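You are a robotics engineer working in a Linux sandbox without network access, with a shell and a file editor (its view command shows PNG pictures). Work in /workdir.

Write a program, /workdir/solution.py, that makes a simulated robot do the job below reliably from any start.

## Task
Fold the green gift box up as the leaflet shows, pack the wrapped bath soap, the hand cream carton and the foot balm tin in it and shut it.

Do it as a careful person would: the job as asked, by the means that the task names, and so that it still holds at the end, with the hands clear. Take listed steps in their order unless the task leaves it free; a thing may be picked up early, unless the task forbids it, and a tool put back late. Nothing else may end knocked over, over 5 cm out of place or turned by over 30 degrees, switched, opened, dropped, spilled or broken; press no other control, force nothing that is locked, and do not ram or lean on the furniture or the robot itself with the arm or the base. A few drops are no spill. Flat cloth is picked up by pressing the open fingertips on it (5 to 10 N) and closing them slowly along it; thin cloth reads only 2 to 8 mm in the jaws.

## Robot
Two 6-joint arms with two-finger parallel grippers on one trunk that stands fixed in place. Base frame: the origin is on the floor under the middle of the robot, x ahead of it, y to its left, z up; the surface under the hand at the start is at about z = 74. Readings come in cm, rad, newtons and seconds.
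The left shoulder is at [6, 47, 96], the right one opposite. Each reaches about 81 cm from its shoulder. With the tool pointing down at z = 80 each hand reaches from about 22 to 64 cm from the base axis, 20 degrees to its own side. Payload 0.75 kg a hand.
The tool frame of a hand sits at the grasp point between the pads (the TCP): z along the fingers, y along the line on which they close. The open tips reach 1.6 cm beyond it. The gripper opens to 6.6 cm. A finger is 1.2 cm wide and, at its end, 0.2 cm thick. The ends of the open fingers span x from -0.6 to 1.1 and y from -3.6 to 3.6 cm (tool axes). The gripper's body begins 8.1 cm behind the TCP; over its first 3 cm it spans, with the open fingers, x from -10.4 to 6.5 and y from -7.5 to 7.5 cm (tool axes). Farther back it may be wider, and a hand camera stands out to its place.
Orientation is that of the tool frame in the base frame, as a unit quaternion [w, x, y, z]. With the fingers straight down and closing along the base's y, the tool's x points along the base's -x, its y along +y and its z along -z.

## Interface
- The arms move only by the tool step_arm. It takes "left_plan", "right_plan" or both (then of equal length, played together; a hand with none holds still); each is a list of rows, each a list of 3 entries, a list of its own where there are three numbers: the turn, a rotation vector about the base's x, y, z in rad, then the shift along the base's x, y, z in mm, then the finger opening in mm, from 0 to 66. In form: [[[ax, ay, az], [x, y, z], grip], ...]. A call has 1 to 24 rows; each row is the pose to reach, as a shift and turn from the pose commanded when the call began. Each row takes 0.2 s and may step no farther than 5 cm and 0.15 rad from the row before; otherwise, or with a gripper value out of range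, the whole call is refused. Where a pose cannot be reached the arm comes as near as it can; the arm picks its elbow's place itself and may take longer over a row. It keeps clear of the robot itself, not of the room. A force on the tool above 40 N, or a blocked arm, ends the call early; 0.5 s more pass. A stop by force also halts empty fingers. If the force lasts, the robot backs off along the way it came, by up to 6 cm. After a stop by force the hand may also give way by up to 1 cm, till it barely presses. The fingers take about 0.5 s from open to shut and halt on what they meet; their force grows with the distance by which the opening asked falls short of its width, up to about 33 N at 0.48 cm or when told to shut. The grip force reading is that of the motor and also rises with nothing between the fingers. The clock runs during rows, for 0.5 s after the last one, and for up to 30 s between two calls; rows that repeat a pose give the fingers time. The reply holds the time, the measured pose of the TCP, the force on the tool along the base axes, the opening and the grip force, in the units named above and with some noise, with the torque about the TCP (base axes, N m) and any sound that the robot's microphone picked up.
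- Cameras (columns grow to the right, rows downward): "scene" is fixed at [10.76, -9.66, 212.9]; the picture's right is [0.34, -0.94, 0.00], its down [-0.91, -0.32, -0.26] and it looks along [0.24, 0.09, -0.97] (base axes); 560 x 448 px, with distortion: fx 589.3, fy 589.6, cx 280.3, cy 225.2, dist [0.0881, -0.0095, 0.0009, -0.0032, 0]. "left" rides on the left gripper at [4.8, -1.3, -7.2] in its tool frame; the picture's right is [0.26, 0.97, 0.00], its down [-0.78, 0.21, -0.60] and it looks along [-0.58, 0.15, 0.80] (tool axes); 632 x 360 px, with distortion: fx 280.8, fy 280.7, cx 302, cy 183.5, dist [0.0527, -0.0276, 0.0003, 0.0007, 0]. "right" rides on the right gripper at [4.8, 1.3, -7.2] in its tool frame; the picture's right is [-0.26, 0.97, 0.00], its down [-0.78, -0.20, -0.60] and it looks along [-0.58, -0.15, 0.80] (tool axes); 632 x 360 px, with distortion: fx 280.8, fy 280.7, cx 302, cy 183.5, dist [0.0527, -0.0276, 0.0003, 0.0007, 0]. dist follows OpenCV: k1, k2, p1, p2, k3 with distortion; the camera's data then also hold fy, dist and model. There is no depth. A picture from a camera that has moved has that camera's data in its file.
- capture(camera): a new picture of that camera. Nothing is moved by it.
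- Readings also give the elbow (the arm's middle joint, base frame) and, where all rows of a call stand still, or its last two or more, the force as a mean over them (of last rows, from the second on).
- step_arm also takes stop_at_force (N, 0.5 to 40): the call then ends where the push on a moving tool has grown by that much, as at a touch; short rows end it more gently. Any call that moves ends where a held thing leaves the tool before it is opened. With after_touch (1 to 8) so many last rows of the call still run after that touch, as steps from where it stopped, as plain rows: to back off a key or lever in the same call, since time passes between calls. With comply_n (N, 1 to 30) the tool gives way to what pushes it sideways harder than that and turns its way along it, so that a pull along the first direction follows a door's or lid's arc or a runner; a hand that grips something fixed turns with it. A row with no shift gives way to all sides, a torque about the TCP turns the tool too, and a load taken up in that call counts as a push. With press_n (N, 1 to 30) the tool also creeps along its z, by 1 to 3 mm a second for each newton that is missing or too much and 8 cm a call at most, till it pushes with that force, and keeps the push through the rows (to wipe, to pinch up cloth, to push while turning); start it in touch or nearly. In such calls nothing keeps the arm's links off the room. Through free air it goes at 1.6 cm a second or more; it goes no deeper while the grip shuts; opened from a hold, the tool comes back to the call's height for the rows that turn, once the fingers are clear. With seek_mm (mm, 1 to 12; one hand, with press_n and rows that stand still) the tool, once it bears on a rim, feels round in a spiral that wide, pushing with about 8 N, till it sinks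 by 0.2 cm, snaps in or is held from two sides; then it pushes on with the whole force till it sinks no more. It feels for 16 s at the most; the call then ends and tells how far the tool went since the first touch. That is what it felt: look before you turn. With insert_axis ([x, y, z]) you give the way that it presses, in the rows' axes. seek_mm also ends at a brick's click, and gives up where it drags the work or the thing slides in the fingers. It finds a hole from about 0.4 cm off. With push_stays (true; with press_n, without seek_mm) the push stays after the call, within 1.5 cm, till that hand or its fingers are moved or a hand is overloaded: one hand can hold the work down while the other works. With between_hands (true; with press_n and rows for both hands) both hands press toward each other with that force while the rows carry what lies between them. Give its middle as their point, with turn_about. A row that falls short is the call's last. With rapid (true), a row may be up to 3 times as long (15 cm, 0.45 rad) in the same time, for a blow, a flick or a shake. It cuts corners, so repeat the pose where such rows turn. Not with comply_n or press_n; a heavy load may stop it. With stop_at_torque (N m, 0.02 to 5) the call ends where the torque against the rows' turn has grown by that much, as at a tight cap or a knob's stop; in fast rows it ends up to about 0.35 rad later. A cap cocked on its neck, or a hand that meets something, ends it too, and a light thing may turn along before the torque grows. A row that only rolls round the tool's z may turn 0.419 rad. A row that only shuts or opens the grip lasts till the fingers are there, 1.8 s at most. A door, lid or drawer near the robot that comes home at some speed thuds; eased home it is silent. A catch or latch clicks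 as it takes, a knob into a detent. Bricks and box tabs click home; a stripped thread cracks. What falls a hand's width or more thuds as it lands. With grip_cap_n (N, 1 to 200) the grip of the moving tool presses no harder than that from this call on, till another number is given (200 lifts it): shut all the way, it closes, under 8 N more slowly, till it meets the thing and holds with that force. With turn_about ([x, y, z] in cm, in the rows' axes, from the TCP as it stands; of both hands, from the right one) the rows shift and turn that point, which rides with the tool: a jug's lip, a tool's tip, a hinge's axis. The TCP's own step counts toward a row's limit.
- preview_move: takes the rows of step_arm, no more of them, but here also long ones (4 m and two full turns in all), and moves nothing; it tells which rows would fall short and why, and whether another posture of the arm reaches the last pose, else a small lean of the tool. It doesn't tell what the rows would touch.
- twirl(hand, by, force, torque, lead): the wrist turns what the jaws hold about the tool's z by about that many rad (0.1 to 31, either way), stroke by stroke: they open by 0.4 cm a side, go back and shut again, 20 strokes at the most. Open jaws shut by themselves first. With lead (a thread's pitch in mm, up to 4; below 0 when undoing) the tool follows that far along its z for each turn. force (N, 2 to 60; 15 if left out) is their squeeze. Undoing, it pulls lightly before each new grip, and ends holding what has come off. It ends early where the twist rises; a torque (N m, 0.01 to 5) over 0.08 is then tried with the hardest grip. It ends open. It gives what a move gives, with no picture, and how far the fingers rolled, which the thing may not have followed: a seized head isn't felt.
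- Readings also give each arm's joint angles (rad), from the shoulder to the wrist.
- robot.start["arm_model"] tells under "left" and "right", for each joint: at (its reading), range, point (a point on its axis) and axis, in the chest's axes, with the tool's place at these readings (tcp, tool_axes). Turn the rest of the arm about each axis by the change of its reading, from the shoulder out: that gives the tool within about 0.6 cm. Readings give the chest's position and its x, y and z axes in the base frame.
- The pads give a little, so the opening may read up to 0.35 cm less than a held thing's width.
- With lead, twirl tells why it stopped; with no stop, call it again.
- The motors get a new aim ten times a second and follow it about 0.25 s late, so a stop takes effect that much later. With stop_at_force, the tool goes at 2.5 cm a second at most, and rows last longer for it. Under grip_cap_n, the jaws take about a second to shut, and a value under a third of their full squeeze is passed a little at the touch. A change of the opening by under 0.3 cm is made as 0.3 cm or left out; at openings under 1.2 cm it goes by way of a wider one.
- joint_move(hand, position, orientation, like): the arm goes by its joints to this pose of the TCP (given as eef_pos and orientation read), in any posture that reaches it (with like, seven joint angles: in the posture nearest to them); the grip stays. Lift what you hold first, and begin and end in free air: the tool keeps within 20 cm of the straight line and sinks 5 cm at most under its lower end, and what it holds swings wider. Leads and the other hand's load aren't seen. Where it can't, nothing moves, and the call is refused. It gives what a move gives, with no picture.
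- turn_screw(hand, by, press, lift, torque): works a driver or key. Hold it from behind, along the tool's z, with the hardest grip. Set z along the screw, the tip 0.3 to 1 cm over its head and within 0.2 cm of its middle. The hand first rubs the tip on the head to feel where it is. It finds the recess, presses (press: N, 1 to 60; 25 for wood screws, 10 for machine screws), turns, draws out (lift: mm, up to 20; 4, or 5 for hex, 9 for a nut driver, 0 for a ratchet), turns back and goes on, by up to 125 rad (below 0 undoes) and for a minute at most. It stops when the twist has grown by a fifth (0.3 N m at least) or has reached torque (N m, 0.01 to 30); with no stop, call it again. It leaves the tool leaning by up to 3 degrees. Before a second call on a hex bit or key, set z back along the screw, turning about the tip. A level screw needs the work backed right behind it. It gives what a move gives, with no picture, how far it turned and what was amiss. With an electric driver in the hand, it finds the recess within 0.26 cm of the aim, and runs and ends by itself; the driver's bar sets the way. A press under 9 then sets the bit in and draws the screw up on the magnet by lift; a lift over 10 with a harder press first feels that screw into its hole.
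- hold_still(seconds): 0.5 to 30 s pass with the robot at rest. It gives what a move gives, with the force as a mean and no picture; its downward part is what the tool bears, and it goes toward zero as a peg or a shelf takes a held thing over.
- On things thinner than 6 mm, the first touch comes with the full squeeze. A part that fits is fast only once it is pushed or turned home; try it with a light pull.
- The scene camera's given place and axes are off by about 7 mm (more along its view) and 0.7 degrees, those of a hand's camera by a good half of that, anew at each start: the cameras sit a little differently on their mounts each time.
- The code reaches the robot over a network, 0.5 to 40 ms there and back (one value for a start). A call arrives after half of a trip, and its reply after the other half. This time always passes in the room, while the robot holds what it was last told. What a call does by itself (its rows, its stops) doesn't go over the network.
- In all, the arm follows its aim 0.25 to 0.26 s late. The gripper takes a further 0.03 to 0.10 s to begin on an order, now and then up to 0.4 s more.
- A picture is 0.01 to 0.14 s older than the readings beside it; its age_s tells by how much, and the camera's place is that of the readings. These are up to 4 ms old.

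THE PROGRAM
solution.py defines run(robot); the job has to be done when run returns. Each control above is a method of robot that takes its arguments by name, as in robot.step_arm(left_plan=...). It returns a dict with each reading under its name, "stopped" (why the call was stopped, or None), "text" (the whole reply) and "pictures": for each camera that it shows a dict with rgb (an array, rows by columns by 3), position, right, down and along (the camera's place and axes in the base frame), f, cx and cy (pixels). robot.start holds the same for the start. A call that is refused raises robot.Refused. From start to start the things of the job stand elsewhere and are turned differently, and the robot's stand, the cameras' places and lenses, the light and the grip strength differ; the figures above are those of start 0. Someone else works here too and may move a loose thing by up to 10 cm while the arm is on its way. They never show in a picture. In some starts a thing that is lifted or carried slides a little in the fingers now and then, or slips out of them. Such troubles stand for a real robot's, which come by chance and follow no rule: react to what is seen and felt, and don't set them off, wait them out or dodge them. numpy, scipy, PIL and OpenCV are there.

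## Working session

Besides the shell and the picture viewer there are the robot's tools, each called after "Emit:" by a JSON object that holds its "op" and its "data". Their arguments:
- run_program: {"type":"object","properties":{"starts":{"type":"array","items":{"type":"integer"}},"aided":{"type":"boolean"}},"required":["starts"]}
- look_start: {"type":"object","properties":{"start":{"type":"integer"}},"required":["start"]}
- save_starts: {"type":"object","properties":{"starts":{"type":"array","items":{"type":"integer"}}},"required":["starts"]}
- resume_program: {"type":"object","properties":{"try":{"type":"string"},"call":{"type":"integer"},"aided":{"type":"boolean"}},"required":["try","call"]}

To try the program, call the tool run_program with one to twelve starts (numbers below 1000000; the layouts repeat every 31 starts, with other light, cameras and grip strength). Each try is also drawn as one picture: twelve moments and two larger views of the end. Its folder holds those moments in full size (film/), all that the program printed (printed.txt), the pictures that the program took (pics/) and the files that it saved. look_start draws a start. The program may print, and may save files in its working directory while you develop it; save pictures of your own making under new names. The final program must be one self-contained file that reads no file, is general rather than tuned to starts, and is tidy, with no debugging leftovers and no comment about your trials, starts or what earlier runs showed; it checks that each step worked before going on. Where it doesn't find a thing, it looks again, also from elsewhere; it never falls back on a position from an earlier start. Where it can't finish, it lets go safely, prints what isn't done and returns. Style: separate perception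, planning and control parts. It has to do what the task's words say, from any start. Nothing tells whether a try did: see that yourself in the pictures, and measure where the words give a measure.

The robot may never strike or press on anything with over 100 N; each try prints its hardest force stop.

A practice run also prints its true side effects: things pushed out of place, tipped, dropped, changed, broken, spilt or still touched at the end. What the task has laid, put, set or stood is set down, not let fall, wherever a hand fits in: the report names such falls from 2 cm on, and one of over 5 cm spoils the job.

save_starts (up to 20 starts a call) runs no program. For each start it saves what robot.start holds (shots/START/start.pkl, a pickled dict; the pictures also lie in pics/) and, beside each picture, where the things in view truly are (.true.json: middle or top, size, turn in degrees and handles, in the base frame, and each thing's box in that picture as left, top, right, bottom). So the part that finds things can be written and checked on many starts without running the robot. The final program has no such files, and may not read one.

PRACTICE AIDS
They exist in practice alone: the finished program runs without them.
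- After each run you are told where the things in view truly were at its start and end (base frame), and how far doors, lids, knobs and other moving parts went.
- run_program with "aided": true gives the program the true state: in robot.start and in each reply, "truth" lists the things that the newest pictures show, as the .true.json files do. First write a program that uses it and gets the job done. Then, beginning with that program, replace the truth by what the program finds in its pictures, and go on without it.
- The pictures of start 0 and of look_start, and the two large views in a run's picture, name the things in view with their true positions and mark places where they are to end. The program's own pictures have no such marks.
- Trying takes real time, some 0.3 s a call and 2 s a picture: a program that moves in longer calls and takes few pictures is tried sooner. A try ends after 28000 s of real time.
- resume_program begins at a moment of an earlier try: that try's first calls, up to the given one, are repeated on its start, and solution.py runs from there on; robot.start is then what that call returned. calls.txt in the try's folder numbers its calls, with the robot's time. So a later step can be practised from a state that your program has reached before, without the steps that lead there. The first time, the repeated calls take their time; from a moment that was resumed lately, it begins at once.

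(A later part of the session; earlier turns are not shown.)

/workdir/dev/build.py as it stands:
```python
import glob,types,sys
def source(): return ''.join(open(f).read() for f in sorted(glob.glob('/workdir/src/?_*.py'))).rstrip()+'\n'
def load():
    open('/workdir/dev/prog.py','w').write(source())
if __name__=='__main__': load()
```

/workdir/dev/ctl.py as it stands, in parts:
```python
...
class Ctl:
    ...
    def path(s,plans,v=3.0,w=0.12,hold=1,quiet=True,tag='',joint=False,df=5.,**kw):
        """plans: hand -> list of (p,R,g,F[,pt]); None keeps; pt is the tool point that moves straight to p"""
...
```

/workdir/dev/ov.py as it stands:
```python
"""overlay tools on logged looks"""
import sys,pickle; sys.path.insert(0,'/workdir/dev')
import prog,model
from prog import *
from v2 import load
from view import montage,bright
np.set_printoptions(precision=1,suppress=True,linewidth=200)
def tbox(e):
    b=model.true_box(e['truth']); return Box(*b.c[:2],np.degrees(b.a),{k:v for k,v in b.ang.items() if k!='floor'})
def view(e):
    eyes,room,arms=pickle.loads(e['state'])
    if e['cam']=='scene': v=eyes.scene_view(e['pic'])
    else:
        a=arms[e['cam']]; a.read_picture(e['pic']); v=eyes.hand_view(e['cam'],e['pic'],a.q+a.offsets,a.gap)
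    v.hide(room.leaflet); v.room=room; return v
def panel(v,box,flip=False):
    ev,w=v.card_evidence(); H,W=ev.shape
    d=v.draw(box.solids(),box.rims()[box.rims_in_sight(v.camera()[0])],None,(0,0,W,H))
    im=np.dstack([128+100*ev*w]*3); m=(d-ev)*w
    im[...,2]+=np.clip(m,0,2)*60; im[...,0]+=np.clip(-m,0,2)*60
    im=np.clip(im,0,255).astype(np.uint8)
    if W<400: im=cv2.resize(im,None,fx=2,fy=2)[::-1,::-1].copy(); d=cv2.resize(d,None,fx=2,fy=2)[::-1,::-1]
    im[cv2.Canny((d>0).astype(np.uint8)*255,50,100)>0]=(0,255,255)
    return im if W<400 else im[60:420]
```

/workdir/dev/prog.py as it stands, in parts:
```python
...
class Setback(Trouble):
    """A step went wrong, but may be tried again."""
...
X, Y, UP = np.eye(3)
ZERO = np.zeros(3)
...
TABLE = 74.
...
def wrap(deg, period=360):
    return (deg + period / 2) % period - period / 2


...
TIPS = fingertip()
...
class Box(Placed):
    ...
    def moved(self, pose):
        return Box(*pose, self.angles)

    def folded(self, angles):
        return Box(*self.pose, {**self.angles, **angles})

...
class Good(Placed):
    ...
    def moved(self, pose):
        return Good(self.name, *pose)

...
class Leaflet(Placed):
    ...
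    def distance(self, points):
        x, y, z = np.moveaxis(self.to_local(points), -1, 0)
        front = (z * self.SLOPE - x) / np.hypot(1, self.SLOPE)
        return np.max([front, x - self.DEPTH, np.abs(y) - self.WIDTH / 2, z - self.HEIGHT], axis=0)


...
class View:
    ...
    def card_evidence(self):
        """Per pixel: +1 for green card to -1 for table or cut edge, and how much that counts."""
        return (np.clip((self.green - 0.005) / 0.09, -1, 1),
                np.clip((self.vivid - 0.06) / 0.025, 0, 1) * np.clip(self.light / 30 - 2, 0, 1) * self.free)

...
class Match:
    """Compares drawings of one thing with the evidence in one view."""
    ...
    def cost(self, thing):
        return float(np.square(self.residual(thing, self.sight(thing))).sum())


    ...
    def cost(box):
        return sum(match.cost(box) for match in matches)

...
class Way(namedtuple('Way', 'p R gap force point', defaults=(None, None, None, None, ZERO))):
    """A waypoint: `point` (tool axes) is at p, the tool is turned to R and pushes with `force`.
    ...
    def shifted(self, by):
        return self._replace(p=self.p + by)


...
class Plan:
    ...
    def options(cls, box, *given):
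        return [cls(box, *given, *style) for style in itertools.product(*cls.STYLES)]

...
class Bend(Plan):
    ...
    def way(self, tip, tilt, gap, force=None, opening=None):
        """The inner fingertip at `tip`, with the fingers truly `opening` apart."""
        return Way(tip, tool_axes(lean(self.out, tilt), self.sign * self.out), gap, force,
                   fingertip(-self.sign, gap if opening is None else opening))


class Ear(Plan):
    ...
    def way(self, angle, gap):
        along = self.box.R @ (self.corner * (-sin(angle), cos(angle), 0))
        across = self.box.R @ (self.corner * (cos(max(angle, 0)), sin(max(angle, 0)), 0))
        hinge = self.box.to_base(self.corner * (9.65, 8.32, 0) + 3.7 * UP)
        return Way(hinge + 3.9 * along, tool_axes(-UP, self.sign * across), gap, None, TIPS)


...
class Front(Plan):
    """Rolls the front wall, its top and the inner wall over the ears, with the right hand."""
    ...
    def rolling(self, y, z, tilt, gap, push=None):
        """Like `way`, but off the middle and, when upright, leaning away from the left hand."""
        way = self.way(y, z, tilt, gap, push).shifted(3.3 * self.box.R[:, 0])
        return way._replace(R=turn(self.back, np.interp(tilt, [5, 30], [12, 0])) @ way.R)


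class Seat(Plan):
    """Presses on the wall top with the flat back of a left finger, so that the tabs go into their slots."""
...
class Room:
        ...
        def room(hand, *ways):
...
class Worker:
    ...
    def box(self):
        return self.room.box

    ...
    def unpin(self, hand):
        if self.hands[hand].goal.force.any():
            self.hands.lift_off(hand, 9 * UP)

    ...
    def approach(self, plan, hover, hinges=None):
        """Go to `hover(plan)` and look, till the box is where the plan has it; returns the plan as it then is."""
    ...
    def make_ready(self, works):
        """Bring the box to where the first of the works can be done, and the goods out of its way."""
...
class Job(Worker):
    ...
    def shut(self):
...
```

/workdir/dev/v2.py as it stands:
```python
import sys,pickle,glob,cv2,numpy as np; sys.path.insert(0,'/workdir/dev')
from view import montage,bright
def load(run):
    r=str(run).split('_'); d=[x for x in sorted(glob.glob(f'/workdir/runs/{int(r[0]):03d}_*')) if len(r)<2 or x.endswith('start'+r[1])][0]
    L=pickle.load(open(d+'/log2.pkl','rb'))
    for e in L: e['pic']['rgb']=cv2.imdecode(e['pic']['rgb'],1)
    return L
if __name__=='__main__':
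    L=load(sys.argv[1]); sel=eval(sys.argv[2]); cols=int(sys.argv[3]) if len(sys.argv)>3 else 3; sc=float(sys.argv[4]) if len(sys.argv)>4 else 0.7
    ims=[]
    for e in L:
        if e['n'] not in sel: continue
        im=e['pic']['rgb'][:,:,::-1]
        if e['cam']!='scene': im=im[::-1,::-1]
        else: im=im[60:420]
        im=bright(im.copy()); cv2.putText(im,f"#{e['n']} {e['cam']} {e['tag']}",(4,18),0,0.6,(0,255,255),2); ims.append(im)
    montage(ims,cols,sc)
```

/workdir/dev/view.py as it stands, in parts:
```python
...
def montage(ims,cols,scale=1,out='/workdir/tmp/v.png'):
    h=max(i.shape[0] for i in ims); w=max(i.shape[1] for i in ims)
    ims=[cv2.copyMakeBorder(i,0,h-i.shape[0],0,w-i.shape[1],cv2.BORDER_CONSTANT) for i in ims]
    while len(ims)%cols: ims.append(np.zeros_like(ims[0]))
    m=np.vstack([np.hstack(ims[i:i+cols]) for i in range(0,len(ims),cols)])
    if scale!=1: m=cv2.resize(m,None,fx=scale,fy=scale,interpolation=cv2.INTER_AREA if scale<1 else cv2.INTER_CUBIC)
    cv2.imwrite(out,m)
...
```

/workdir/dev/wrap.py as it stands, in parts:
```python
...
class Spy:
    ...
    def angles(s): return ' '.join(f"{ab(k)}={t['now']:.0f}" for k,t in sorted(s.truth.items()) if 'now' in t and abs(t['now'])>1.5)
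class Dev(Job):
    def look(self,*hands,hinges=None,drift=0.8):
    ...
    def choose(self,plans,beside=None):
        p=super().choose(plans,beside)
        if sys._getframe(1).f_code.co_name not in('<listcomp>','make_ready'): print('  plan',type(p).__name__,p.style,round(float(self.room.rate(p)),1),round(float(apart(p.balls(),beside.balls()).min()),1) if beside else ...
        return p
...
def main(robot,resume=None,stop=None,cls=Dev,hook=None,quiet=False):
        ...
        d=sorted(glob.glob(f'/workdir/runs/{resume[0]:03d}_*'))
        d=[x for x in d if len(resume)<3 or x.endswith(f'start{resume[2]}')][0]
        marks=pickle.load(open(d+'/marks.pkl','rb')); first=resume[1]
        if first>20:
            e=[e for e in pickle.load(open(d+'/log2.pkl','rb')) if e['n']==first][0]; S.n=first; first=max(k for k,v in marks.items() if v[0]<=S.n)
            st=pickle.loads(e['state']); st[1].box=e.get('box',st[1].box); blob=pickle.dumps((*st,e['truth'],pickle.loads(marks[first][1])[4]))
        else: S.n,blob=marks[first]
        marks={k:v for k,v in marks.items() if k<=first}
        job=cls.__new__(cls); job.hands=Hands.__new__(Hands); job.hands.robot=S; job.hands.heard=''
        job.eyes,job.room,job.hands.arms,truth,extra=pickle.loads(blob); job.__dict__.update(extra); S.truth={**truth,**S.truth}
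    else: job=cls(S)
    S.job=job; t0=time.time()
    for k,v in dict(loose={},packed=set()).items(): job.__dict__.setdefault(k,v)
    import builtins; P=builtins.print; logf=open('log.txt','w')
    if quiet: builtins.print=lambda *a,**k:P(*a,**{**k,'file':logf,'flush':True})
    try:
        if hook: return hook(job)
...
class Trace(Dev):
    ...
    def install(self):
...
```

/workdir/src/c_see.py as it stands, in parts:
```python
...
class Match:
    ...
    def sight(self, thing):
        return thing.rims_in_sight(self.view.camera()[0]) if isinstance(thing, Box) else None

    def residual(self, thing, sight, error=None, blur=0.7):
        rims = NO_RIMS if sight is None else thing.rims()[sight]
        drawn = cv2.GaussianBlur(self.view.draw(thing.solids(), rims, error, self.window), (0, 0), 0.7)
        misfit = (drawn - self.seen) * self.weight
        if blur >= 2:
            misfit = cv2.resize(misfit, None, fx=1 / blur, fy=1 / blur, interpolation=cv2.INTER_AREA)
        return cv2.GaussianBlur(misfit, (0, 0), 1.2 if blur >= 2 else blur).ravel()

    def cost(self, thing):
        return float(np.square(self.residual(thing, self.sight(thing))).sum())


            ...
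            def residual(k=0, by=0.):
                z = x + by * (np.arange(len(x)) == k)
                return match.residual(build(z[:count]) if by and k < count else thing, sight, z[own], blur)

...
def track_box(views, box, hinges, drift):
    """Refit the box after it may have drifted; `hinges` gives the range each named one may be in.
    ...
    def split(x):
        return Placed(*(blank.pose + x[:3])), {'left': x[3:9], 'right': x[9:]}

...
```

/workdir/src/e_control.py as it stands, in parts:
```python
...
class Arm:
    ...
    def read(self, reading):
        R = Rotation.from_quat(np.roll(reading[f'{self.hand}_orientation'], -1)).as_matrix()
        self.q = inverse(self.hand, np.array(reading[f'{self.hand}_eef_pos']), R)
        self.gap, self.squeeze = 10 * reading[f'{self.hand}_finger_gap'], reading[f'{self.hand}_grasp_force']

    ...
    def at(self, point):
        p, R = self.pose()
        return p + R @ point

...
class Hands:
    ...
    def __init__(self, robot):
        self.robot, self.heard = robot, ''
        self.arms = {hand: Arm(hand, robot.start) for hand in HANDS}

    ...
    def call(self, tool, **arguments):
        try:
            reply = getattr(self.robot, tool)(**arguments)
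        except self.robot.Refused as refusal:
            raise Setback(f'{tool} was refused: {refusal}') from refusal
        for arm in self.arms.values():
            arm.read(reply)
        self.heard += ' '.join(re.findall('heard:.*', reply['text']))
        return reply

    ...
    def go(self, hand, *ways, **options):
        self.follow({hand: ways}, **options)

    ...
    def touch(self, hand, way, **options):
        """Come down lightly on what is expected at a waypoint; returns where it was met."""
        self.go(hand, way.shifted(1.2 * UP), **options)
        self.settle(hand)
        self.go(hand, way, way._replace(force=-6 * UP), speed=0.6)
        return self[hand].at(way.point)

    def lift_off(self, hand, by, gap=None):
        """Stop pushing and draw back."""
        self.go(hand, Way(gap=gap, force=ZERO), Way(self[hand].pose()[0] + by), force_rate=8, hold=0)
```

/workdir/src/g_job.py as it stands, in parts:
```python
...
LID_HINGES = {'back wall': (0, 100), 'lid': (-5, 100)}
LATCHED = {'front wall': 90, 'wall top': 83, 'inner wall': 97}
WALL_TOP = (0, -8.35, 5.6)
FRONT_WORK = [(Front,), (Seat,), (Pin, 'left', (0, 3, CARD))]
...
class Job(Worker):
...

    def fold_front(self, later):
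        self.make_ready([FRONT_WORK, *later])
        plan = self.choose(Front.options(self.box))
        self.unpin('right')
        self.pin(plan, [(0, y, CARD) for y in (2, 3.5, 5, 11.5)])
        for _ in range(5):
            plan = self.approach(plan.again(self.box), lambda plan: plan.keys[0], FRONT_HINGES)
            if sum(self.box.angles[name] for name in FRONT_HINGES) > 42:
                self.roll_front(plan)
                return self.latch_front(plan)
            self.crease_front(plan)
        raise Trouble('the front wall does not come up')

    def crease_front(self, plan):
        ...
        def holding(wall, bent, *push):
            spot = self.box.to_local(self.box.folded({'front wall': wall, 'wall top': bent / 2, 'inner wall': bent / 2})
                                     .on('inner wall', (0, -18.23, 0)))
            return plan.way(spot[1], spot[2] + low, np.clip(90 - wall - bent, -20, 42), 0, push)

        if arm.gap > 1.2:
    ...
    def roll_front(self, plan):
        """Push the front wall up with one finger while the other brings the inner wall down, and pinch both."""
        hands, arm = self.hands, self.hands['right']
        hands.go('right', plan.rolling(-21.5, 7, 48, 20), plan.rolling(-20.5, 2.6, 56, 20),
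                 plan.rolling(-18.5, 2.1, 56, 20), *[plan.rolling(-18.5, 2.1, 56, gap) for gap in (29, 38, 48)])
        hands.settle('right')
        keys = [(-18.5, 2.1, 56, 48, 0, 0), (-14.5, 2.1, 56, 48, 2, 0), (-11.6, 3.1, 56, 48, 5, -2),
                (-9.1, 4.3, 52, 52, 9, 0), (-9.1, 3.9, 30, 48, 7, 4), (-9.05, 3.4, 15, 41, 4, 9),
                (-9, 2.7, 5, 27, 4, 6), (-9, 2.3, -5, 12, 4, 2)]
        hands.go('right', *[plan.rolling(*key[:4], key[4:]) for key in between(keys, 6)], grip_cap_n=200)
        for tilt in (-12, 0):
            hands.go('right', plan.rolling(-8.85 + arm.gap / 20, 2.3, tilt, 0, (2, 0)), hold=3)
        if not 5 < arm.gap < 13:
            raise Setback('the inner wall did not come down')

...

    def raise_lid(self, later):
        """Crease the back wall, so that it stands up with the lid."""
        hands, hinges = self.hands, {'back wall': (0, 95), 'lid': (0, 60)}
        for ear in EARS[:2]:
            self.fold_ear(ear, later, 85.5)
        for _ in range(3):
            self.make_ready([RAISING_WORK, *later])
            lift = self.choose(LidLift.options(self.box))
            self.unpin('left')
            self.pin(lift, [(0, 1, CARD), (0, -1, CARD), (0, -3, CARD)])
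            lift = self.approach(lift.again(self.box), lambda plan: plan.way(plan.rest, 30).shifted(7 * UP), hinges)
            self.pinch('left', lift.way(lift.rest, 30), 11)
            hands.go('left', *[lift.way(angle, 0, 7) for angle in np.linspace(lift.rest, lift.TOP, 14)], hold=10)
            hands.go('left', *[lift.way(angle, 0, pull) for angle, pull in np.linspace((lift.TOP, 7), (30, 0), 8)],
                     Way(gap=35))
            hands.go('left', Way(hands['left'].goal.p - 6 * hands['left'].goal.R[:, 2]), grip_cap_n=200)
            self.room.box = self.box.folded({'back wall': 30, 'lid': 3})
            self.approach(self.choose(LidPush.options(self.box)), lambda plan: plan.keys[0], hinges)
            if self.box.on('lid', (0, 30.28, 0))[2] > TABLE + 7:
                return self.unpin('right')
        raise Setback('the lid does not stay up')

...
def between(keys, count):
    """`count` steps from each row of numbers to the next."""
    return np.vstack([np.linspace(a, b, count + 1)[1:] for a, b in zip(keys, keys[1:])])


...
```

```bash
cd /workdir; python3 - <<'E'
import re
s=open('src/g_job.py').read()
a=s.index("        keys = [(-18.5, 2.1, 56, 48, 0, 0)"); b=s.index("    def raise_lid")
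s=s[:a]+'''        keys = [(-18.5, 2.1, 56, 48, 0, 0), (-14.8, 2.5, 56, 52, 2, 0), (-11.6, 3.1, 56, 56, 3, 1),
                (-9.9, 3.3, 41, 52, 3, 4), (-9.1, 3.4, 32, 59, 2, 3), (-9, 3.3, 9, 47, 2, 6),
                (-9, 3.2, -10, 30, 2, 4), (-8.9, 2.9, 0, 12, 2, 0)]
        hands.go('right', *[plan.rolling(*key[:4], key[4:]) for key in between(keys, 6)], grip_cap_n=200)
        for tilt in (-12, 0):
            hands.go('right', plan.rolling(-8.85 + arm.gap / 20, 2.6, tilt, 0, (2, 0)), hold=3)
        if not 5 < arm.gap < 13 or arm.at(TIPS)[2] > TABLE + 3.6:
            raise Setback('the inner wall did not come down')

    def latch_front(self, plan):
        """Press on the wall top and stroke the pinched walls downward till the tabs click."""
        hands = self.hands
        self.room.box = self.box.folded(LATCHED)
        self.unpin('left')
        seat = self.choose(Seat.options(self.box))
        hands.go('right', Way(force=-UP))
        high = hands['right'].goal
        for shift in (0, -0.4, 0.3):
            if hands.clicks >= TABS:
                break
            hands.go('right', Way(gap=0), hold=3, grip_cap_n=200)
            seat = self.approach(seat, lambda plan: plan.keys[0])
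            tip = hands.touch('left', seat.way.shifted(shift * plan.back))
            hands.go('left', Way(tip, force=-25 * UP, point=seat.way.point), hold=2)
            for _ in range(2):
                if hands.clicks < TABS:
                    hands.go('right', Way(gap=0), hold=3, grip_cap_n=15)
                    hands.go('right', Way(high.p - UP, force=-20 * UP), speed=0.3, force_rate=4, hold=2)
                    hands.go('right', Way(gap=16, force=ZERO), force_rate=10, hold=3)
                    hands.go('right', high._replace(gap=16))
            hands.lift_off('left', 3 * UP)
            hands.go('left', seat.keys[0], hold=0)
        hands.go('right', Way(gap=60, force=ZERO), hold=2, grip_cap_n=200)
        hands.lift_off('right', 9 * UP)
        if hands.clicks < TABS:
            raise Setback('the tabs did not click')

'''+s[b:]
s=s.replace('''    def fold_front(self, later):
        self.make_ready([FRONT_WORK, *later])
''','''    def fold_front(self, later):
        if self.hands.clicks < TABS:
            self.latch_front(self.bring_front_over(later))
        self.room.box, self.loose = self.box.folded(LATCHED), {}
        self.look('right')

    def bring_front_over(self, later):
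        """Leaves the right hand pinching the front wall and the inner wall; returns its plan."""
        self.make_ready([FRONT_WORK, *later])
''').replace('''                return self.latch_front(plan)
''','''                return plan
''').replace("LATCHED = {'front wall': 90, 'wall top': 83, 'inner wall': 97}\n","""LATCHED = {'front wall': 90, 'wall top': 86, 'inner wall': 94, 'left side': 89, 'right side': 89,
           'left front ear': 90, 'right front ear': 90}
TABS = 2
""")
open('src/g_job.py','w').write(s)
s=open('src/e_control.py').read()
s=s.replace("self.robot, self.heard = robot, ''","self.robot, self.clicks = robot, 0").replace("""self.heard += ' '.join(re.findall('heard:.*', reply['text']))""","""self.clicks += ' '.join(re.findall('heard:.*', reply['text'])).count('click')""")
open('src/e_control.py','w').write(s)
s=open('dev/wrap.py').read()
s=s.replace("job.hands.heard=''","job.hands.clicks=2*(first>8)")
open('dev/wrap.py','w').write(s)
E
python3 dev/build.py; grep -h "heard" runs/*/log.txt runs/*/printed.txt | sed 's/.*heard/heard/' | sort | uniq -c
cat > solution.py <<'E'
import sys; sys.path.insert(0,'/workdir/dev')
from wrap import *
class T(Trace):
    who=('roll_front','latch_front'); cam='scene'; show=('front wall','wall top','inner wall')
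def hook(job):
    job.install(); plan=Front(job.box); job.roll_front(plan); job.latch_front(plan)
def run(robot): main(robot,resume=(91,326,26),hook=hook,cls=T)
E
```

```text
     12 heard: click, click']
```

Emit:
{"op": "resume_program", "data": {"try": "091_start26", "call": 326, "aided": true}}

```text
start 26: the program ran to its end; ended at 604 s after 39 calls; force stops 0; side effects: none; picture: runs/094_start26/film.png
truly, at the start (base frame, cm): green gift box middle [43.5, 16.5, 74.1], turned 0.0 degrees; wrapped bath soap middle [48.9, -17.0, 75.1], turned -152.0 degrees; green gift box inside top [43.5, 16.7, 74.3], turned 0.0 degrees; hand cream carton middle [35.0, -32.4, 75.1], turned 73.0 degrees; foot balm tin middle [38.2, -21.6, 75.1], turned 2.0 degrees; green gift box left front ear middle [31.2, 5.3, 74.1], turned to -0.0 degrees (shut 90.0, open 0.0); green gift box left side middle [31.2, 16.6, 74.1], turned to 0.0 degrees (shut 90.0, open 0.0); green gift box front wall middle [43.5, 5.2, 74.1], turned to -0.0 degrees (shut 90.0, open 0.0); green gift box wall top middle [43.4, 2.2, 74.1], turned to -0.0 degrees (shut 90.0, open 0.0); green gift box inner wall middle [43.4, -0.8, 74.1], turned to -0.0 degrees (shut 90.0, open 0.0); green gift box left back ear middle [31.3, 27.9, 74.1], turned to 0.0 degrees (shut 90.0, open 0.0); green gift box back wall middle [43.6, 27.8, 74.1], turned to -0.0 degrees (shut 90.0, open 0.0); green gift box right front ear middle [55.8, 5.1, 74.1], turned to -0.0 degrees (shut 90.0, open 0.0); green gift box right side middle [55.9, 16.4, 74.1], turned to 0.0 degrees (shut 90.0, open 0.0); green gift box right back ear middle [55.9, 27.7, 74.1], turned to 0.0 degrees (shut 90.0, open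 0.0); green gift box left lid wing middle [32.5, 39.1, 74.1], turned to 0.0 degrees (shut 90.0, open 0.0)
truly, at the end (base frame, cm): green gift box middle [38.7, 1.3, 74.2], turned -8.0 degrees; wrapped bath soap middle [45.0, -37.3, 75.1], turned 180.0 degrees; green gift box inside top [38.7, 1.5, 74.3], turned -8.0 degrees; hand cream carton middle [31.1, -41.8, 75.1], turned 0.0 degrees; foot balm tin middle [58.9, -37.4, 75.1], turned -98.0 degrees; green gift box wall top middle [37.5, -7.0, 79.5], turned to 87.1 degrees (shut 90.0, open 0.0); green gift box left front ear middle [30.8, -6.1, 76.8], turned to 89.6 degrees (shut 90.0, open 0.0); green gift box inner wall middle [37.6, -6.6, 76.9], turned to 92.2 degrees (shut 90.0, open 0.0); green gift box front wall middle [37.5, -7.3, 76.8], turned to 89.5 degrees (shut 90.0, open 0.0); green gift box left side middle [29.1, 2.6, 76.8], turned to 89.1 degrees (shut 90.0, open 0.0); green gift box right side middle [48.3, 0.0, 76.8], turned to 89.1 degrees (shut 90.0, open 0.0); green gift box left back ear middle [33.1, 10.6, 76.9], turned to 88.0 degrees (shut 90.0, open 0.0); green gift box right back ear middle [46.5, 8.7, 76.9], turned to 87.9 degrees (shut 90.0, open 0.0); green gift box back wall middle [40.2, 12.5, 74.2], turned to -0.1 degrees (shut 90.0, open 0.0); green gift box lid middle [41.7, 23.2, 74.1], turned to 0.1 degrees (shut 90.0, open 0.0); green gift box left lid wing middle [30.6, 25.1, 74.2], turned to 0.1 degrees (shut 90.0, open 0.0)
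truly, parts that move: green gift box left front ear turns from 90 (shut) to 0 (open) degrees: -0 at the start, -0 to 99.6 on the way, 89.6 at the end; green gift box left side turns from 90 (shut) to 0 (open) degrees: 0 at the start, 0 to 89.1 on the way, 89.1 at the end; green gift box front wall turns from 90 (shut) to 0 (open) degrees: -0 at the start, -0 to 91.1 on the way, 89.5 at the end; green gift box wall top turns from 90 (shut) to 0 (open) degrees: -0 at the start, -0 to 87.1 on the way, 87.1 at the end; green gift box inner wall turns from 90 (shut) to 0 (open) degrees: -0 at the start, -0 to 113.7 on the way, 92.2 at the end; green gift box left back ear turns from 90 (shut) to 0 (open) degrees: 0 at the start, 0 to 88.1 on the way, 88 at the end; green gift box back wall turns from 90 (shut) to 0 (open) degrees: -0 at the start, -0.8 to 1.4 on the way, -0.1 at the end; green gift box right front ear turns from 90 (shut) to 0 (open) degrees: -0 at the start, -0 to 101.6 on the way, 89.6 at the end
      #328 L1945 r +[  3.57 -15.74   5.93] -[  3.65 -18.45   1.94] g48/48/0 F[-1  0 -3] T[39.1   0.8  -9.18] fw=28 wt=36 iw=4
      #332 L1951 r +[ 2.58 -7.25  2.86] -[ 2.6  -8.69  2.84] g14/12/11 F[ 5  2 -1] T[39.1   0.8  -9.13] fw=89 wt=77 iw=93
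      #334 L1953 r +[ 2.77 -7.12  2.81] -[ 2.84 -8.58  3.08] g15/0/25 F[ -8 -12   7] T[39.3   0.9  -8.44] fw=90 wt=71 iw=100
      #336 L1953 r +[ 2.86 -7.65  2.6 ] -[ 2.86 -8.48  2.59] g8/0/23 F[6 1 1] T[39.3   0.9  -8.41] fw=90 wt=66 iw=114
  plan Seat ((-6.3, 0, 1),) 4.2 
      #339 L1963 r +[ 2.24 -7.31  2.64] -[ 2.25 -8.13  2.62] g8/0/23 F[-2 -2  3] T[38.7   1.3  -7.77] fw=90 wt=66 iw=114
      #341 L1968 r +[ 2.25 -7.33  2.63] -[ 2.26 -8.15  2.61] g8/0/23 F[-3 -1  3] T[38.7   1.3  -7.68] fw=90 wt=66 iw=113
  #345 approach l [39.5  0.7 -8.1] e[ 0.8 -0.6 -0.4]  trim[ 0.   0.1 -0.1]0.3 w0.002
      #351 L1971 l +[ -6.19 -10.09   5.71] -[ -6.19 -10.09   5.71] g0/0/20 F[ 1 -4 26] T[38.7   1.3  -7.69] fw=90 wt=68 iw=112
      #353 L1974 r +[ 2.68 -7.7   2.49] -[ 2.68 -8.56  2.48] g9/0/15 F[2 2 1] T[38.7   1.3  -7.69] fw=90 wt=77 iw=103
    !354 ['heard: click, click']
      #355 L1975 r +[ 2.72 -7.69  1.53] -[ 2.7  -8.63  1.51] g9/0/15 F[-1  2 22] T[38.7   1.3  -7.77] fw=90 wt=86 iw=95
      #357 L1976 r +[ 2.74 -7.5   1.25] -[ 2.71 -9.12  1.23] g16/16/0 F[ 0  0 -2] T[38.7   1.3  -7.85] fw=90 wt=87 iw=92
      #359 L1977 r +[ 2.77 -7.55  2.37] -[ 2.76 -9.17  2.35] g16/16/0 F[-1 -1 -2] T[38.7   1.3  -7.85] fw=90 wt=87 iw=92
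      #362 L1979 l +[-5.93 -7.19  9.94] -[-5.93 -7.19  9.94] g0/0/20 F[ 3 -4 -2] T[38.7   1.3  -7.84] fw=90 wt=87 iw=92
      #364 L1980 r +[ 2.91 -5.19  2.52] -[  2.84 -11.2    2.44] g60/60/0 F[ 5  4 -2] T[38.7   1.3  -7.84] fw=90 wt=87 iw=92
travel err [0.6 0.6 0.6] [-0.1  0.5 -0.4]
#365 [26s] fw=90 iw=92 lbe=88 lfe=90 ls=89 rbe=88 rfe=90 rs=89 wt=87
```

```bash
cd /workdir; sed -i 's/resume=(91,326,26)/resume=(91,354,12)/' solution.py; sed -i "s/who=('roll_front','latch_front')/who=('roll_front',)/" solution.py
```

```text
(no output)
```

Emit:
{"op": "resume_program", "data": {"try": "091_start12", "call": 354, "aided": true}}

```text
start 12: the program ran to its end; ended at 635 s after 29 calls; force stops 1, the hardest at 40 N; side effects: none; picture: runs/095_start12/film.png
truly, at the start (base frame, cm): green gift box middle [43.4, 11.3, 74.1], turned 27.0 degrees; wrapped bath soap middle [48.5, -22.2, 75.1], turned 102.0 degrees; green gift box inside top [43.3, 11.5, 74.3], turned 27.0 degrees; hand cream carton middle [33.1, -23.8, 75.1], turned -127.0 degrees; foot balm tin middle [39.7, -37.0, 75.1], turned 114.0 degrees; green gift box left side middle [32.4, 5.7, 74.1], turned to 0.0 degrees (shut 90.0, open 0.0); green gift box left front ear middle [37.5, -4.3, 74.1], turned to -0.0 degrees (shut 90.0, open 0.0); green gift box left back ear middle [27.3, 15.7, 74.1], turned to 0.0 degrees (shut 90.0, open 0.0); green gift box front wall middle [48.5, 1.2, 74.1], turned to -0.0 degrees (shut 90.0, open 0.0); green gift box wall top middle [49.9, -1.4, 74.1], turned to -0.0 degrees (shut 90.0, open 0.0); green gift box back wall middle [38.2, 21.4, 74.1], turned to -0.0 degrees (shut 90.0, open 0.0); green gift box inner wall middle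 [51.2, -4.0, 74.1], turned to -0.0 degrees (shut 90.0, open 0.0); green gift box right side middle [54.3, 16.9, 74.1], turned to 0.0 degrees (shut 90.0, open 0.0); green gift box left lid wing middle [23.1, 26.2, 74.1], turned to 0.0 degrees (shut 90.0, open 0.0); green gift box right front ear middle [59.4, 6.9, 74.1], turned to -0.0 degrees (shut 90.0, open 0.0); green gift box lid middle [33.3, 31.0, 74.1], turned to -0.0 degrees (shut 90.0, open 0.0)
truly, at the end (base frame, cm): green gift box middle [38.6, 0.3, 74.2], turned -9.0 degrees; wrapped bath soap middle [51.2, -38.4, 75.1], turned 1.0 degrees; green gift box inside top [38.6, 0.5, 74.3], turned -9.0 degrees; hand cream carton middle [33.4, -48.3, 75.1], turned -179.0 degrees; foot balm tin middle [51.2, -26.0, 75.1], turned -10.0 degrees; green gift box wall top middle [37.2, -7.9, 79.5], turned to 86.6 degrees (shut 90.0, open 0.0); green gift box left front ear middle [30.6, -6.8, 76.8], turned to 89.6 degrees (shut 90.0, open 0.0); green gift box inner wall middle [37.3, -7.5, 76.9], turned to 92.6 degrees (shut 90.0, open 0.0); green gift box front wall middle [37.2, -8.2, 76.8], turned to 89.5 degrees (shut 90.0, open 0.0); green gift box left side middle [29.1, 1.9, 76.8], turned to 89.1 degrees (shut 90.0, open 0.0); green gift box right side middle [48.2, -1.2, 76.8], turned to 89.1 degrees (shut 90.0, open 0.0); green gift box left back ear middle [33.3, 9.7, 76.9], turned to 88.6 degrees (shut 90.0, open 0.0); green gift box right back ear middle [46.7, 7.6, 76.9], turned to 87.7 degrees (shut 90.0, open 0.0); green gift box back wall middle [40.5, 11.5, 74.2], turned to -0.3 degrees (shut 90.0, open 0.0); green gift box left lid wing middle [31.2, 24.4, 74.2], turned to 0.2 degrees (shut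 90.0, open 0.0); green gift box lid middle [42.2, 22.2, 74.1], turned to 0.2 degrees (shut 90.0, open 0.0)
truly, parts that move: green gift box left side turns from 90 (shut) to 0 (open) degrees: 0 at the start, 0 to 149.8 on the way, 89.1 at the end; green gift box left front ear turns from 90 (shut) to 0 (open) degrees: -0 at the start, -44.5 to 161.4 on the way, 89.6 at the end; green gift box left back ear turns from 90 (shut) to 0 (open) degrees: 0 at the start, -44.5 to 159.1 on the way, 88.6 at the end; green gift box front wall turns from 90 (shut) to 0 (open) degrees: -0 at the start, -0.1 to 90.7 on the way, 89.5 at the end; green gift box wall top turns from 90 (shut) to 0 (open) degrees: -0 at the start, -0.1 to 86.6 on the way, 86.6 at the end; green gift box back wall turns from 90 (shut) to 0 (open) degrees: -0 at the start, -1 to 7.4 on the way, -0.3 at the end; green gift box inner wall turns from 90 (shut) to 0 (open) degrees: -0 at the start, -0.1 to 112.3 on the way, 92.6 at the end; green gift box right side turns from 90 (shut) to 0 (open) degrees: 0 at the start, 0 to 147.4 on the way, 89.1 at the end
      #356 L1945 r +[  3.71 -15.78   6.01] -[  3.77 -18.43   2.07] g48/48/0 F[ 0  0 -5] T[ 38.9    0.   -10.31] fw=33 wt=34 iw=6
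      #360 L1951 r +[ 2.67 -7.2   2.84] -[ 2.68 -8.6   2.81] g14/12/13 F[ 7  3 -2] T[ 38.9   0.  -10.3] fw=89 wt=76 iw=94
      #362 L1953 r +[ 3.06 -7.47  2.71] -[ 3.1  -8.48  2.89] g10/0/33 F[ 2 -6  8] T[39.1   0.1  -9.29] fw=90 wt=71 iw=109
      #364 L1953 r +[ 3.08 -7.5   2.7 ] -[ 3.08 -8.33  2.68] g8/0/27 F[8 3 0] T[39.1  0.1 -9.3] fw=90 wt=68 iw=112
  plan Seat ((-6.3, 0, 1),) 3.2 
  #371 approach l [38.7  0.4 -9.5] e[ 0.1 -0.  -0.4]  trim[ 0.1  0.1 -0.2]0.3 w0.002
    !376 ['heard: click, click']
travel err [0.4 0.4 0.4] [ 0.   0.3 -0.3]
#383 [22s] fw=90 iw=93 lbe=89 lfe=90 ls=89 rbe=88 rfe=90 rs=89 wt=87
```

```bash
cd /workdir; cat > solution.py <<'E'
import sys; sys.path.insert(0,'/workdir/dev')
from wrap import *
class T(Trace):
    who=('swing_lid','tuck_flap','press_lid'); cam='scene'; show=('back wall','lid','lid flap')
def hook(job):
    job.room.box=job.box.folded(LATCHED); job.install(); job.shut()
def run(robot): main(robot,resume=(91,16,5),hook=hook,cls=T)
E
```

```text
(no output)
```

Emit:
{"op": "resume_program", "data": {"try": "091_start5", "call": 606, "aided": true}}

```text
start 5: the program ran to its end; ended at 1140 s after 40 calls; force stops 0; side effects: gb box lid is still touched; picture: runs/096_start5/film.png
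truly, at the start (base frame, cm): green gift box middle [38.0, 3.6, 74.1], turned 27.0 degrees; wrapped bath soap middle [50.9, -31.3, 75.1], turned -172.0 degrees; green gift box inside top [37.9, 3.8, 74.3], turned 27.0 degrees; hand cream carton middle [37.6, -39.4, 75.1], turned 121.0 degrees; foot balm tin middle [40.6, -24.5, 75.1], turned 101.0 degrees; green gift box left side middle [27.0, -1.9, 74.1], turned to 0.0 degrees (shut 90.0, open 0.0); green gift box front wall middle [43.1, -6.5, 74.1], turned to -0.0 degrees (shut 90.0, open 0.0); green gift box left front ear middle [32.0, -12.0, 74.1], turned to -0.0 degrees (shut 90.0, open 0.0); green gift box back wall middle [32.9, 13.7, 74.1], turned to -0.0 degrees (shut 90.0, open 0.0); green gift box wall top middle [44.4, -9.2, 74.1], turned to -0.0 degrees (shut 90.0, open 0.0); green gift box left back ear middle [21.9, 8.1, 74.1], turned to 0.0 degrees (shut 90.0, open 0.0); green gift box right side middle [49.0, 9.1, 74.1], turned to -0.0 degrees (shut 90.0, open 0.0); green gift box inner wall middle [45.7, -11.8, 74.1], turned to -0.0 degrees (shut 90.0, open 0.0); green gift box right front ear middle [54.0, -0.9, 74.1], turned to -0.0 degrees (shut 90.0, open 0.0); green gift box right back ear middle [43.9, 19.2, 74.1], turned to 0.0 degrees (shut 90.0, open 0.0); green gift box lid middle [28.1, 23.4, 74.1], turned to -0.0 degrees (shut 90.0, open 0.0)
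truly, at the end (base frame, cm): green gift box middle [35.7, 0.8, 74.1], turned -8.0 degrees; wrapped bath soap middle [37.5, -2.4, 75.4], turned -100.0 degrees; green gift box inside top [35.8, 1.0, 74.3], turned -8.0 degrees; foot balm tin middle [38.8, 4.8, 75.4], turned 92.0 degrees; green gift box back wall middle [36.9, 9.4, 76.8], turned to 90.5 degrees (shut 90.0, open 0.0); green gift box wall top middle [34.6, -7.5, 79.5], turned to 85.9 degrees (shut 90.0, open 0.0); green gift box front wall middle [34.6, -7.8, 76.8], turned to 89.5 degrees (shut 90.0, open 0.0); green gift box right back ear middle [43.5, 8.0, 76.8], turned to 92.6 degrees (shut 90.0, open 0.0); green gift box inner wall middle [34.7, -7.1, 76.9], turned to 93.3 degrees (shut 90.0, open 0.0); green gift box lid middle [35.8, 1.2, 79.1], turned to 91.8 degrees (shut 90.0, open 0.0); green gift box lid flap middle [34.7, -6.8, 76.6], turned to 88.6 degrees (shut 90.0, open 0.0); green gift box right front ear middle [41.3, -8.4, 76.8], turned to 89.6 degrees (shut 90.0, open 0.0); green gift box right lid wing middle [44.9, -0.2, 77.0], turned to 89.4 degrees (shut 90.0, open 0.0); green gift box left lid wing middle [26.6, 2.2, 77.0], turned to 88.8 degrees (shut 90.0, open 0.0); green gift box right side middle [45.3, -0.5, 76.8], turned to 89.6 degrees (shut 90.0, open 0.0); green gift box left side middle [26.2, 2.1, 76.8], turned to 89.6 degrees (shut 90.0, open 0.0)
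truly, parts that move: green gift box left side turns from 90 (shut) to 0 (open) degrees: 0 at the start, 0 to 145.6 on the way, 89.6 at the end; green gift box front wall turns from 90 (shut) to 0 (open) degrees: -0 at the start, -0.1 to 92.1 on the way, 89.5 at the end; green gift box left front ear turns from 90 (shut) to 0 (open) degrees: -0 at the start, -25.3 to 160.1 on the way, 90.4 at the end; green gift box back wall turns from 90 (shut) to 0 (open) degrees: -0 at the start, -2 to 90.5 on the way, 90.5 at the end; green gift box wall top turns from 90 (shut) to 0 (open) degrees: -0 at the start, -0 to 86.9 on the way, 85.9 at the end; green gift box left back ear turns from 90 (shut) to 0 (open) degrees: 0 at the start, -25.3 to 158.9 on the way, 90.1 at the end; green gift box right side turns from 90 (shut) to 0 (open) degrees: -0 at the start, -0 to 143.4 on the way, 89.6 at the end; green gift box inner wall turns from 90 (shut) to 0 (open) degrees: -0 at the start, -0.1 to 119.9 on the way, 93.3 at the end
  plan Tuck (1,) 7.5 
  #609 approach r [36.1  0.7 -8.8] e[ 0.5  0.2 -0. ] bw=20/22 l=-0/-1 trim[ 0.1 -0.1  0.2]0.6 w0.001
      #616 L2030 r +[-0.16 -8.31  5.81] -[-0.16 -8.31  5.81] g0/0/6 F[ 1  0 18] T[35.6   0.5  -8.69] bw=22 l=-1 lf=70
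  plan LidPush (1,) 13.2 
  #619 approach l [36.1  0.8 -8.5] e[0.5 0.3 0.2] bw=22/22 l=-2/-1 trim[0.1 0.3 0.1]0.1 w0.000
      #621 L2040 l +[ 0.1  26.88  4.46] -[ 0.1  26.88  4.46] g0/0/20 F[2 0 3] T[35.6   0.6  -8.68] bw=22 l=-1 lf=70
      #624 L2041 l +[0.88 6.07 8.66] -[0.88 6.07 8.66] g0/0/20 F[-1  5  4] T[35.6   0.5  -8.76] bw=90 l=42 lf=70
      #626 L2042 l +[0.   9.61 4.28] -[0.04 5.92 7.57] g49/49/2 F[1 0 5] T[35.6   0.5  -8.64] bw=90 l=57 lf=70
      #628 L2043 r +[ -0.11 -11.35   6.99] -[ -0.11 -11.35   6.99] g0/0/5 F[ 2  3 -4] T[35.6   0.5  -8.66] bw=90 l=58 lf=70
  #630 swing_lid r [36.   0.7 -9.1] e[ 0.4  0.2 -0.4] l=54/58 lf=50/70 trim[-0.1 -0.2 -0.2]0.5 w0.045
      #632 L2052 r +[-0.34 -7.26 15.44] -[-0.34 -7.26 15.44] g0/0/6 F[-1 -2  2] T[35.6   0.5  -8.63] bw=90 l=58 lf=70
      #637 L2054 r +[ 0.3  -5.61 12.51] -[ 0.3  -5.61 12.51] g0/0/4 F[ -5 -15   7] T[35.7   0.6  -8.23] bw=84 l=68 lf=96
      #640 L2057 r +[ 0.76 -7.08  6.77] -[ 0.76 -7.08  6.77] g0/0/5 F[  0 -10   1] T[36.2   1.   -7.98] bw=87 l=87 lf=91
      #642 L2059 l +[-0.08  9.97  3.39] -[0.04 5.6  5.69] g49/50/0 F[ 0  4 10] T[35.7  0.8 -7.7] bw=90 l=92 lf=89
      #644 L2060 r +[  0.07 -11.51   7.12] -[  0.07 -11.51   7.12] g0/0/5 F[ 2  2 -2] T[35.7   0.8  -7.68] bw=90 l=92 lf=89
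  #646 tuck_flap r [36.3  0.9 -7.4] e[0.6 0.1 0.3] l=80/92 lf=86/89 trim[-0.  -0.3  0.1]0.3 w0.010
FAILED Setback('the flap did not go in')
travel err [0.2 0.3 0.3] [ 0.1  0.2 -0.1]
#646 [32s] bw=90 fw=90 iw=93 lbe=90 lfe=90 llw=89 ls=90 l=92 lf=89 rbe=93 rfe=90 rlw=89 rs=90 wt=86
```

```bash
cd /workdir; cat > tmp/a.py <<'E'
import sys; sys.path.insert(0,'/workdir/dev')
from ov import *
L={e['n']:e for e in load('96_5')}
ims=[]
for n in (629,630):
    e=L[n]; v=view(e); T=tbox(e); b=e['box']
    T=T.moved(b.pose)
    m=Match(v,v.card_evidence(),b,40)
    for f in (50,60,70,80): print(n,f,[round(m.cost(T.folded({'lid':l,'lid flap':f}))) for l in range(46,70,3)])
    ims+=[panel(v,T),panel(v,b)]
montage(ims,2,0.9)
E
python3 tmp/a.py
```

```text
629 50 [1582, 1180, 828, 566, 788, 1704, 2629, 3508]
629 60 [1515, 1127, 760, 466, 413, 1088, 1915, 2752]
629 70 [1502, 1130, 752, 482, 415, 637, 1113, 1794]
629 80 [1611, 1243, 892, 581, 511, 664, 979, 1280]
630 50 [2500, 2500, 2498, 5456, 4545, 6413, 12958, 18076]
630 60 [2500, 2499, 4994, 4404, 3799, 6969, 12864, 18196]
630 70 [2500, 4132, 4213, 3673, 2511, 6979, 12726, 18311]
630 80 [3380, 4020, 3595, 3138, 2621, 6975, 12822, 18383]
```

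View /workdir/tmp/v.png

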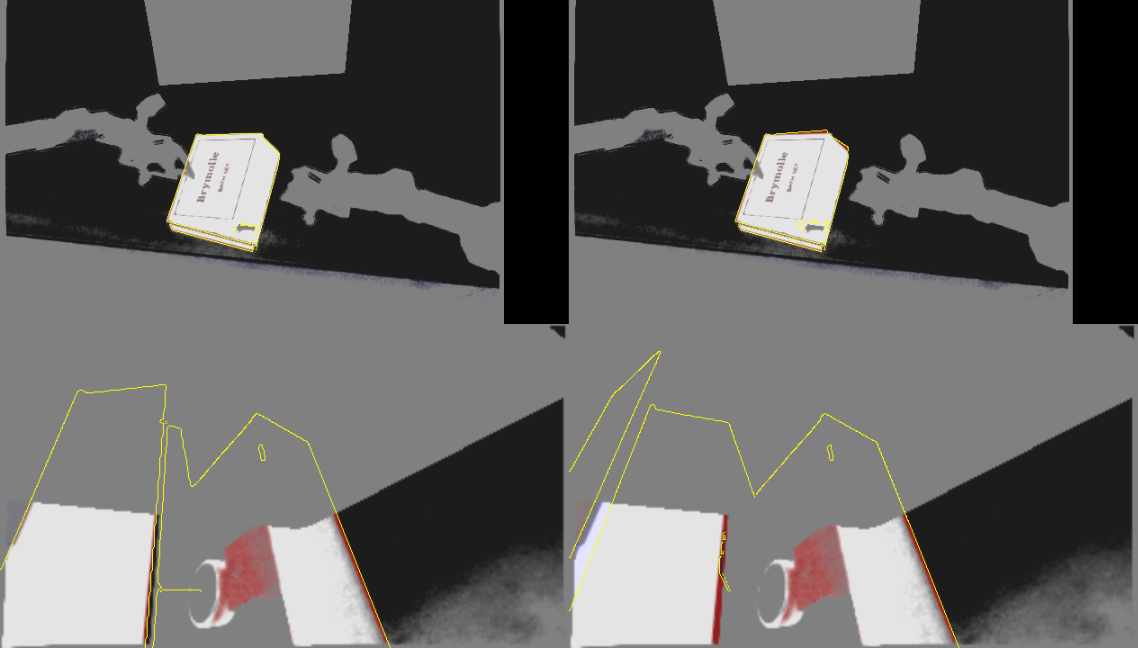

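```bash
cd /workdir; cat > dev/replay.py <<'E'
"""replay logged looks: python3 dev/replay.py 91_5,91_12 [tagfilter]"""
import sys; sys.path.insert(0,'/workdir/dev')
from ov import *
def ab(k): return ''.join(w[0] for w in k.split())
def looks(run):
    L=load(run); out=[]
    for i,e in enumerate(L):
        if e['cam']=='scene' and 'box' in e:
            g=[e]
            for f in L[i+1:i+3]:
                if f['cam']!='scene' and f.get('box') is not None and np.allclose(f['box'].pose,e['box'].pose): g.append(f)
                else: break
            out.append(g)
    return out
def redo(g,fix=None):
    views=[view(e) for e in g]; prior=views[0].room.box; e=g[-1]
    if fix: prior=fix(prior,e)
    return track_box(views,prior,e['hinges'] or {},e['drift'])
if __name__=='__main__':
    flt=sys.argv[2].split(',') if len(sys.argv)>2 else None
    def fix(b,e): return b.folded(LATCHED) if e['truth']['inner wall']['now']>88 else b
    for run in sys.argv[1].split(','):
        for g in looks(run):
            e=g[-1]; H=e['hinges'] or {}
            if not H or flt and not any(ab(k) in flt for k in H): continue
            b,w=redo(g,fix); T=tbox(e); o=e['box']
            err=lambda b:max(abs(b.angles[k]-T.angles[k]) for k in H)
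            if max(err(b),err(o))>5: print(run,e['n'],e['tag'],''.join(x['cam'][0] for x in g),*[f"{ab(k)}={T.angles[k]:.0f}:{o.angles[k]:.0f}>{b.angles[k]:.0f}" for k in H],f'w{w:.3f}')
E
python3 - <<'E'
s=open('/workdir/src/c_see.py').read()
s=s.replace("""        return float(np.square(self.residual(thing, self.sight(thing))).sum())""","""        \"\"\"The misfit, as an area at the thing's distance.\"\"\"
        return float(np.square(self.residual(thing, self.sight(thing)) * self.range / self.view.focus[0]).sum())""")
open('/workdir/src/c_see.py','w').write(s)
E
python3 dev/build.py; time (python3 dev/replay.py 91_5,91_12 > tmp/r1.txt & python3 dev/replay.py 91_26 > tmp/r2.txt; wait); cat tmp/r1.txt tmp/r2.txt; python3 - <<'E'
import sys; sys.path.insert(0,'/workdir/dev')
from ov import *
for r in ('91_5','91_26'):
  o=None
  for e in load(r):
    t=e['truth'].get('left back ear')
    if e['n']>600 and t and t['now']!=o: print(r,e['n'],e['tag'],t['now'],end='; '); o=t['now']
E
```

```text
91_5 93 approach sl ls=0:-1>-1 lbe=0:8>8 lfe=0:2>2 w0.001
91_5 104 bend sl ls=7:3>3 lbe=0:6>6 lfe=0:4>4 w0.000
91_5 137 bend sl ls=78:76>77 lbe=-3:-2>-1 lfe=-3:8>-3 w0.000
91_5 322 approach sr fw=26:21>18 wt=34:54>58 iw=7:-7>-10 w0.059
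91_5 356 approach sl rlw=0:6>4 w0.000
91_5 364 bend sl rlw=1:6>6 w0.000
91_5 395 bend sl rlw=34:27>27 w0.000
91_5 404 bend sl rlw=60:55>55 w0.000
91_5 443 approach sl llw=0:-6>-5 w0.000
91_5 498 bend sl lf=25:29>30 w0.000
91_5 539 approach sl bw=22:12>12 l=-1:11>12 w0.007
91_5 625 swing_lid sr l=58:54>59 lf=70:50>69 w0.029
91_5 638 persist s bw=49:50>55 l=45:46>38 lf=75:92>14 w0.000
91_5 649 approach sl bw=49:56>53 l=45:38>42 w0.000
91_5 655 swing_lid sr l=56:46>46 lf=75:78>84 w0.047
91_5 666 tuck_flap sr l=67:58>55 lf=75:36>50 w0.026
91_5 673 persist s bw=50:52>56 l=46:45>40 lf=60:82>80 w0.002
91_5 676 approach sr bw=50:55>50 l=46:41>47 w0.002
91_5 684 approach sl bw=50:57>54 l=46:37>42 w0.000
91_5 690 swing_lid sr l=56:39>39 lf=60:73>75 w0.011
91_5 699 tuck_flap sr l=95:81>84 lf=85:79>79 w0.003
91_5 706 persist s bw=88:90>90 l=94:81>87 lf=86:80>80 w0.003
91_5 709 approach sr bw=88:90>90 l=94:82>89 w0.001
91_5 714 shut s bw=88:90>90 l=94:80>87 w0.002
91_5 715 persist s bw=88:90>90 l=94:81>88 lf=86:80>78 w0.002
91_5 718 approach sr bw=88:90>90 l=94:82>85 w0.002
91_5 723 shut s bw=88:90>90 l=94:80>87 w0.003
91_5 724 persist s bw=88:90>90 l=94:81>87 lf=86:82>83 w0.002
91_5 727 approach sr bw=88:90>90 l=94:82>90 w0.001
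91_5 732 shut s bw=88:90>90 l=94:81>87 w0.002
91_12 35 approach sl ls=0:1>-0 lbe=0:4>6 lfe=-0:1>1 w0.001
91_12 93 bend sl ls=79:76>76 lbe=-4:-1>-1 lfe=-4:11>11 w0.001
91_12 367 persist s fw=52:54>54 wt=53:63>63 iw=60:44>44 w0.000
91_12 380 approach sr fw=52:54>54 wt=53:68>68 iw=60:45>45 w0.006
91_12 408 persist s fw=90:90>90 wt=87:39>81 iw=93:93>93 w0.000
91_12 421 approach sr fw=90:90>90 wt=87:43>81 iw=93:87>93 w0.020
91_12 490 persist s fw=90:90>90 wt=87:30>81 iw=92:96>93 w0.000
91_12 503 approach sr fw=90:90>90 wt=87:38>82 iw=92:95>93 w0.009
91_12 574 persist s fw=90:91>91 wt=87:34>78 iw=92:97>96 w0.000
91_12 587 approach sr fw=90:90>90 wt=87:33>78 iw=92:96>96 w0.005
91_12 635 persist s fw=90:93>90 wt=87:9>81 iw=92:114>102 w0.000
91_12 659 approach sr fw=90:90>90 wt=87:9>81 iw=92:113>102 w0.008
91_26 35 approach sl ls=0:2>2 lbe=0:3>3 lfe=-0:8>8 w0.000
91_26 102 persist s rs=11:39>39 rbe=0:-1>-1 rfe=0:2>2 w0.001
91_26 117 bend sl rs=28:30>30 rbe=0:7>7 rfe=0:2>2 w0.000
91_26 326 approach sr fw=28:13>13 wt=36:60>60 iw=4:-6>-6 w0.050
91_26 352 persist s fw=66:73>73 wt=63:5>5 iw=3:5>5 w0.036
91_26 376 approach sr fw=65:67>67 wt=63:30>30 iw=3:43>43 w0.009
91_26 388 persist s fw=66:67>67 wt=63:32>32 iw=5:43>43 w0.005
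91_26 401 approach sr fw=66:67>67 wt=63:32>32 iw=5:43>43 w0.007
91_26 414 persist s fw=66:67>67 wt=63:44>44 iw=14:50>50 w0.000
91_26 426 approach sr fw=66:67>67 wt=63:41>41 iw=14:51>51 w0.000
91_26 488 bend sl rlw=52:48>47 w0.000
91_26 517 approach sl llw=0:-6>-3 w0.000
91_26 644 approach sl bw=21:12>12 l=-1:11>11 w0.006
91_26 729 swing_lid sr l=57:51>57 lf=70:56>72 w0.048
91_26 739 tuck_flap sr l=84:76>81 lf=51:55>56 w0.000
91_26 746 persist s bw=51:72>73 l=49:105>105 lf=60:11>1 w0.112
91_26 749 approach sr bw=51:72>71 l=49:23>24 w0.006
91_26 758 approach sl bw=51:70>70 l=49:25>25 w0.006
91_26 764 swing_lid sr l=58:46>48 lf=61:59>68 w0.053
91_26 775 tuck_flap sr l=93:81>80 lf=87:79>81 w0.005
91_26 782 persist s bw=88:88>89 l=93:84>86 lf=87:80>78 w0.001
91_26 790 shut s bw=88:87>88 l=94:87>91 w0.000
91_5 605  87.7; 91_5 624 swing_lid 90.0; 91_5 638 persist 88.6; 91_5 648 approach 88.5; 91_5 654 swing_lid 103.4; 91_5 673 persist 88.6; 91_5 689 swing_lid 112.4; 91_26 607 persist 87.2; 91_26 620 persist 87.1; 91_26 643 approach 87.4; 91_26 728 swing_lid 90.1; 91_26 746 persist 88.3; 91_26 763 swing_lid 100.5; 
real	1m45.673s
user	2m46.282s
sys	0m0.461s
```

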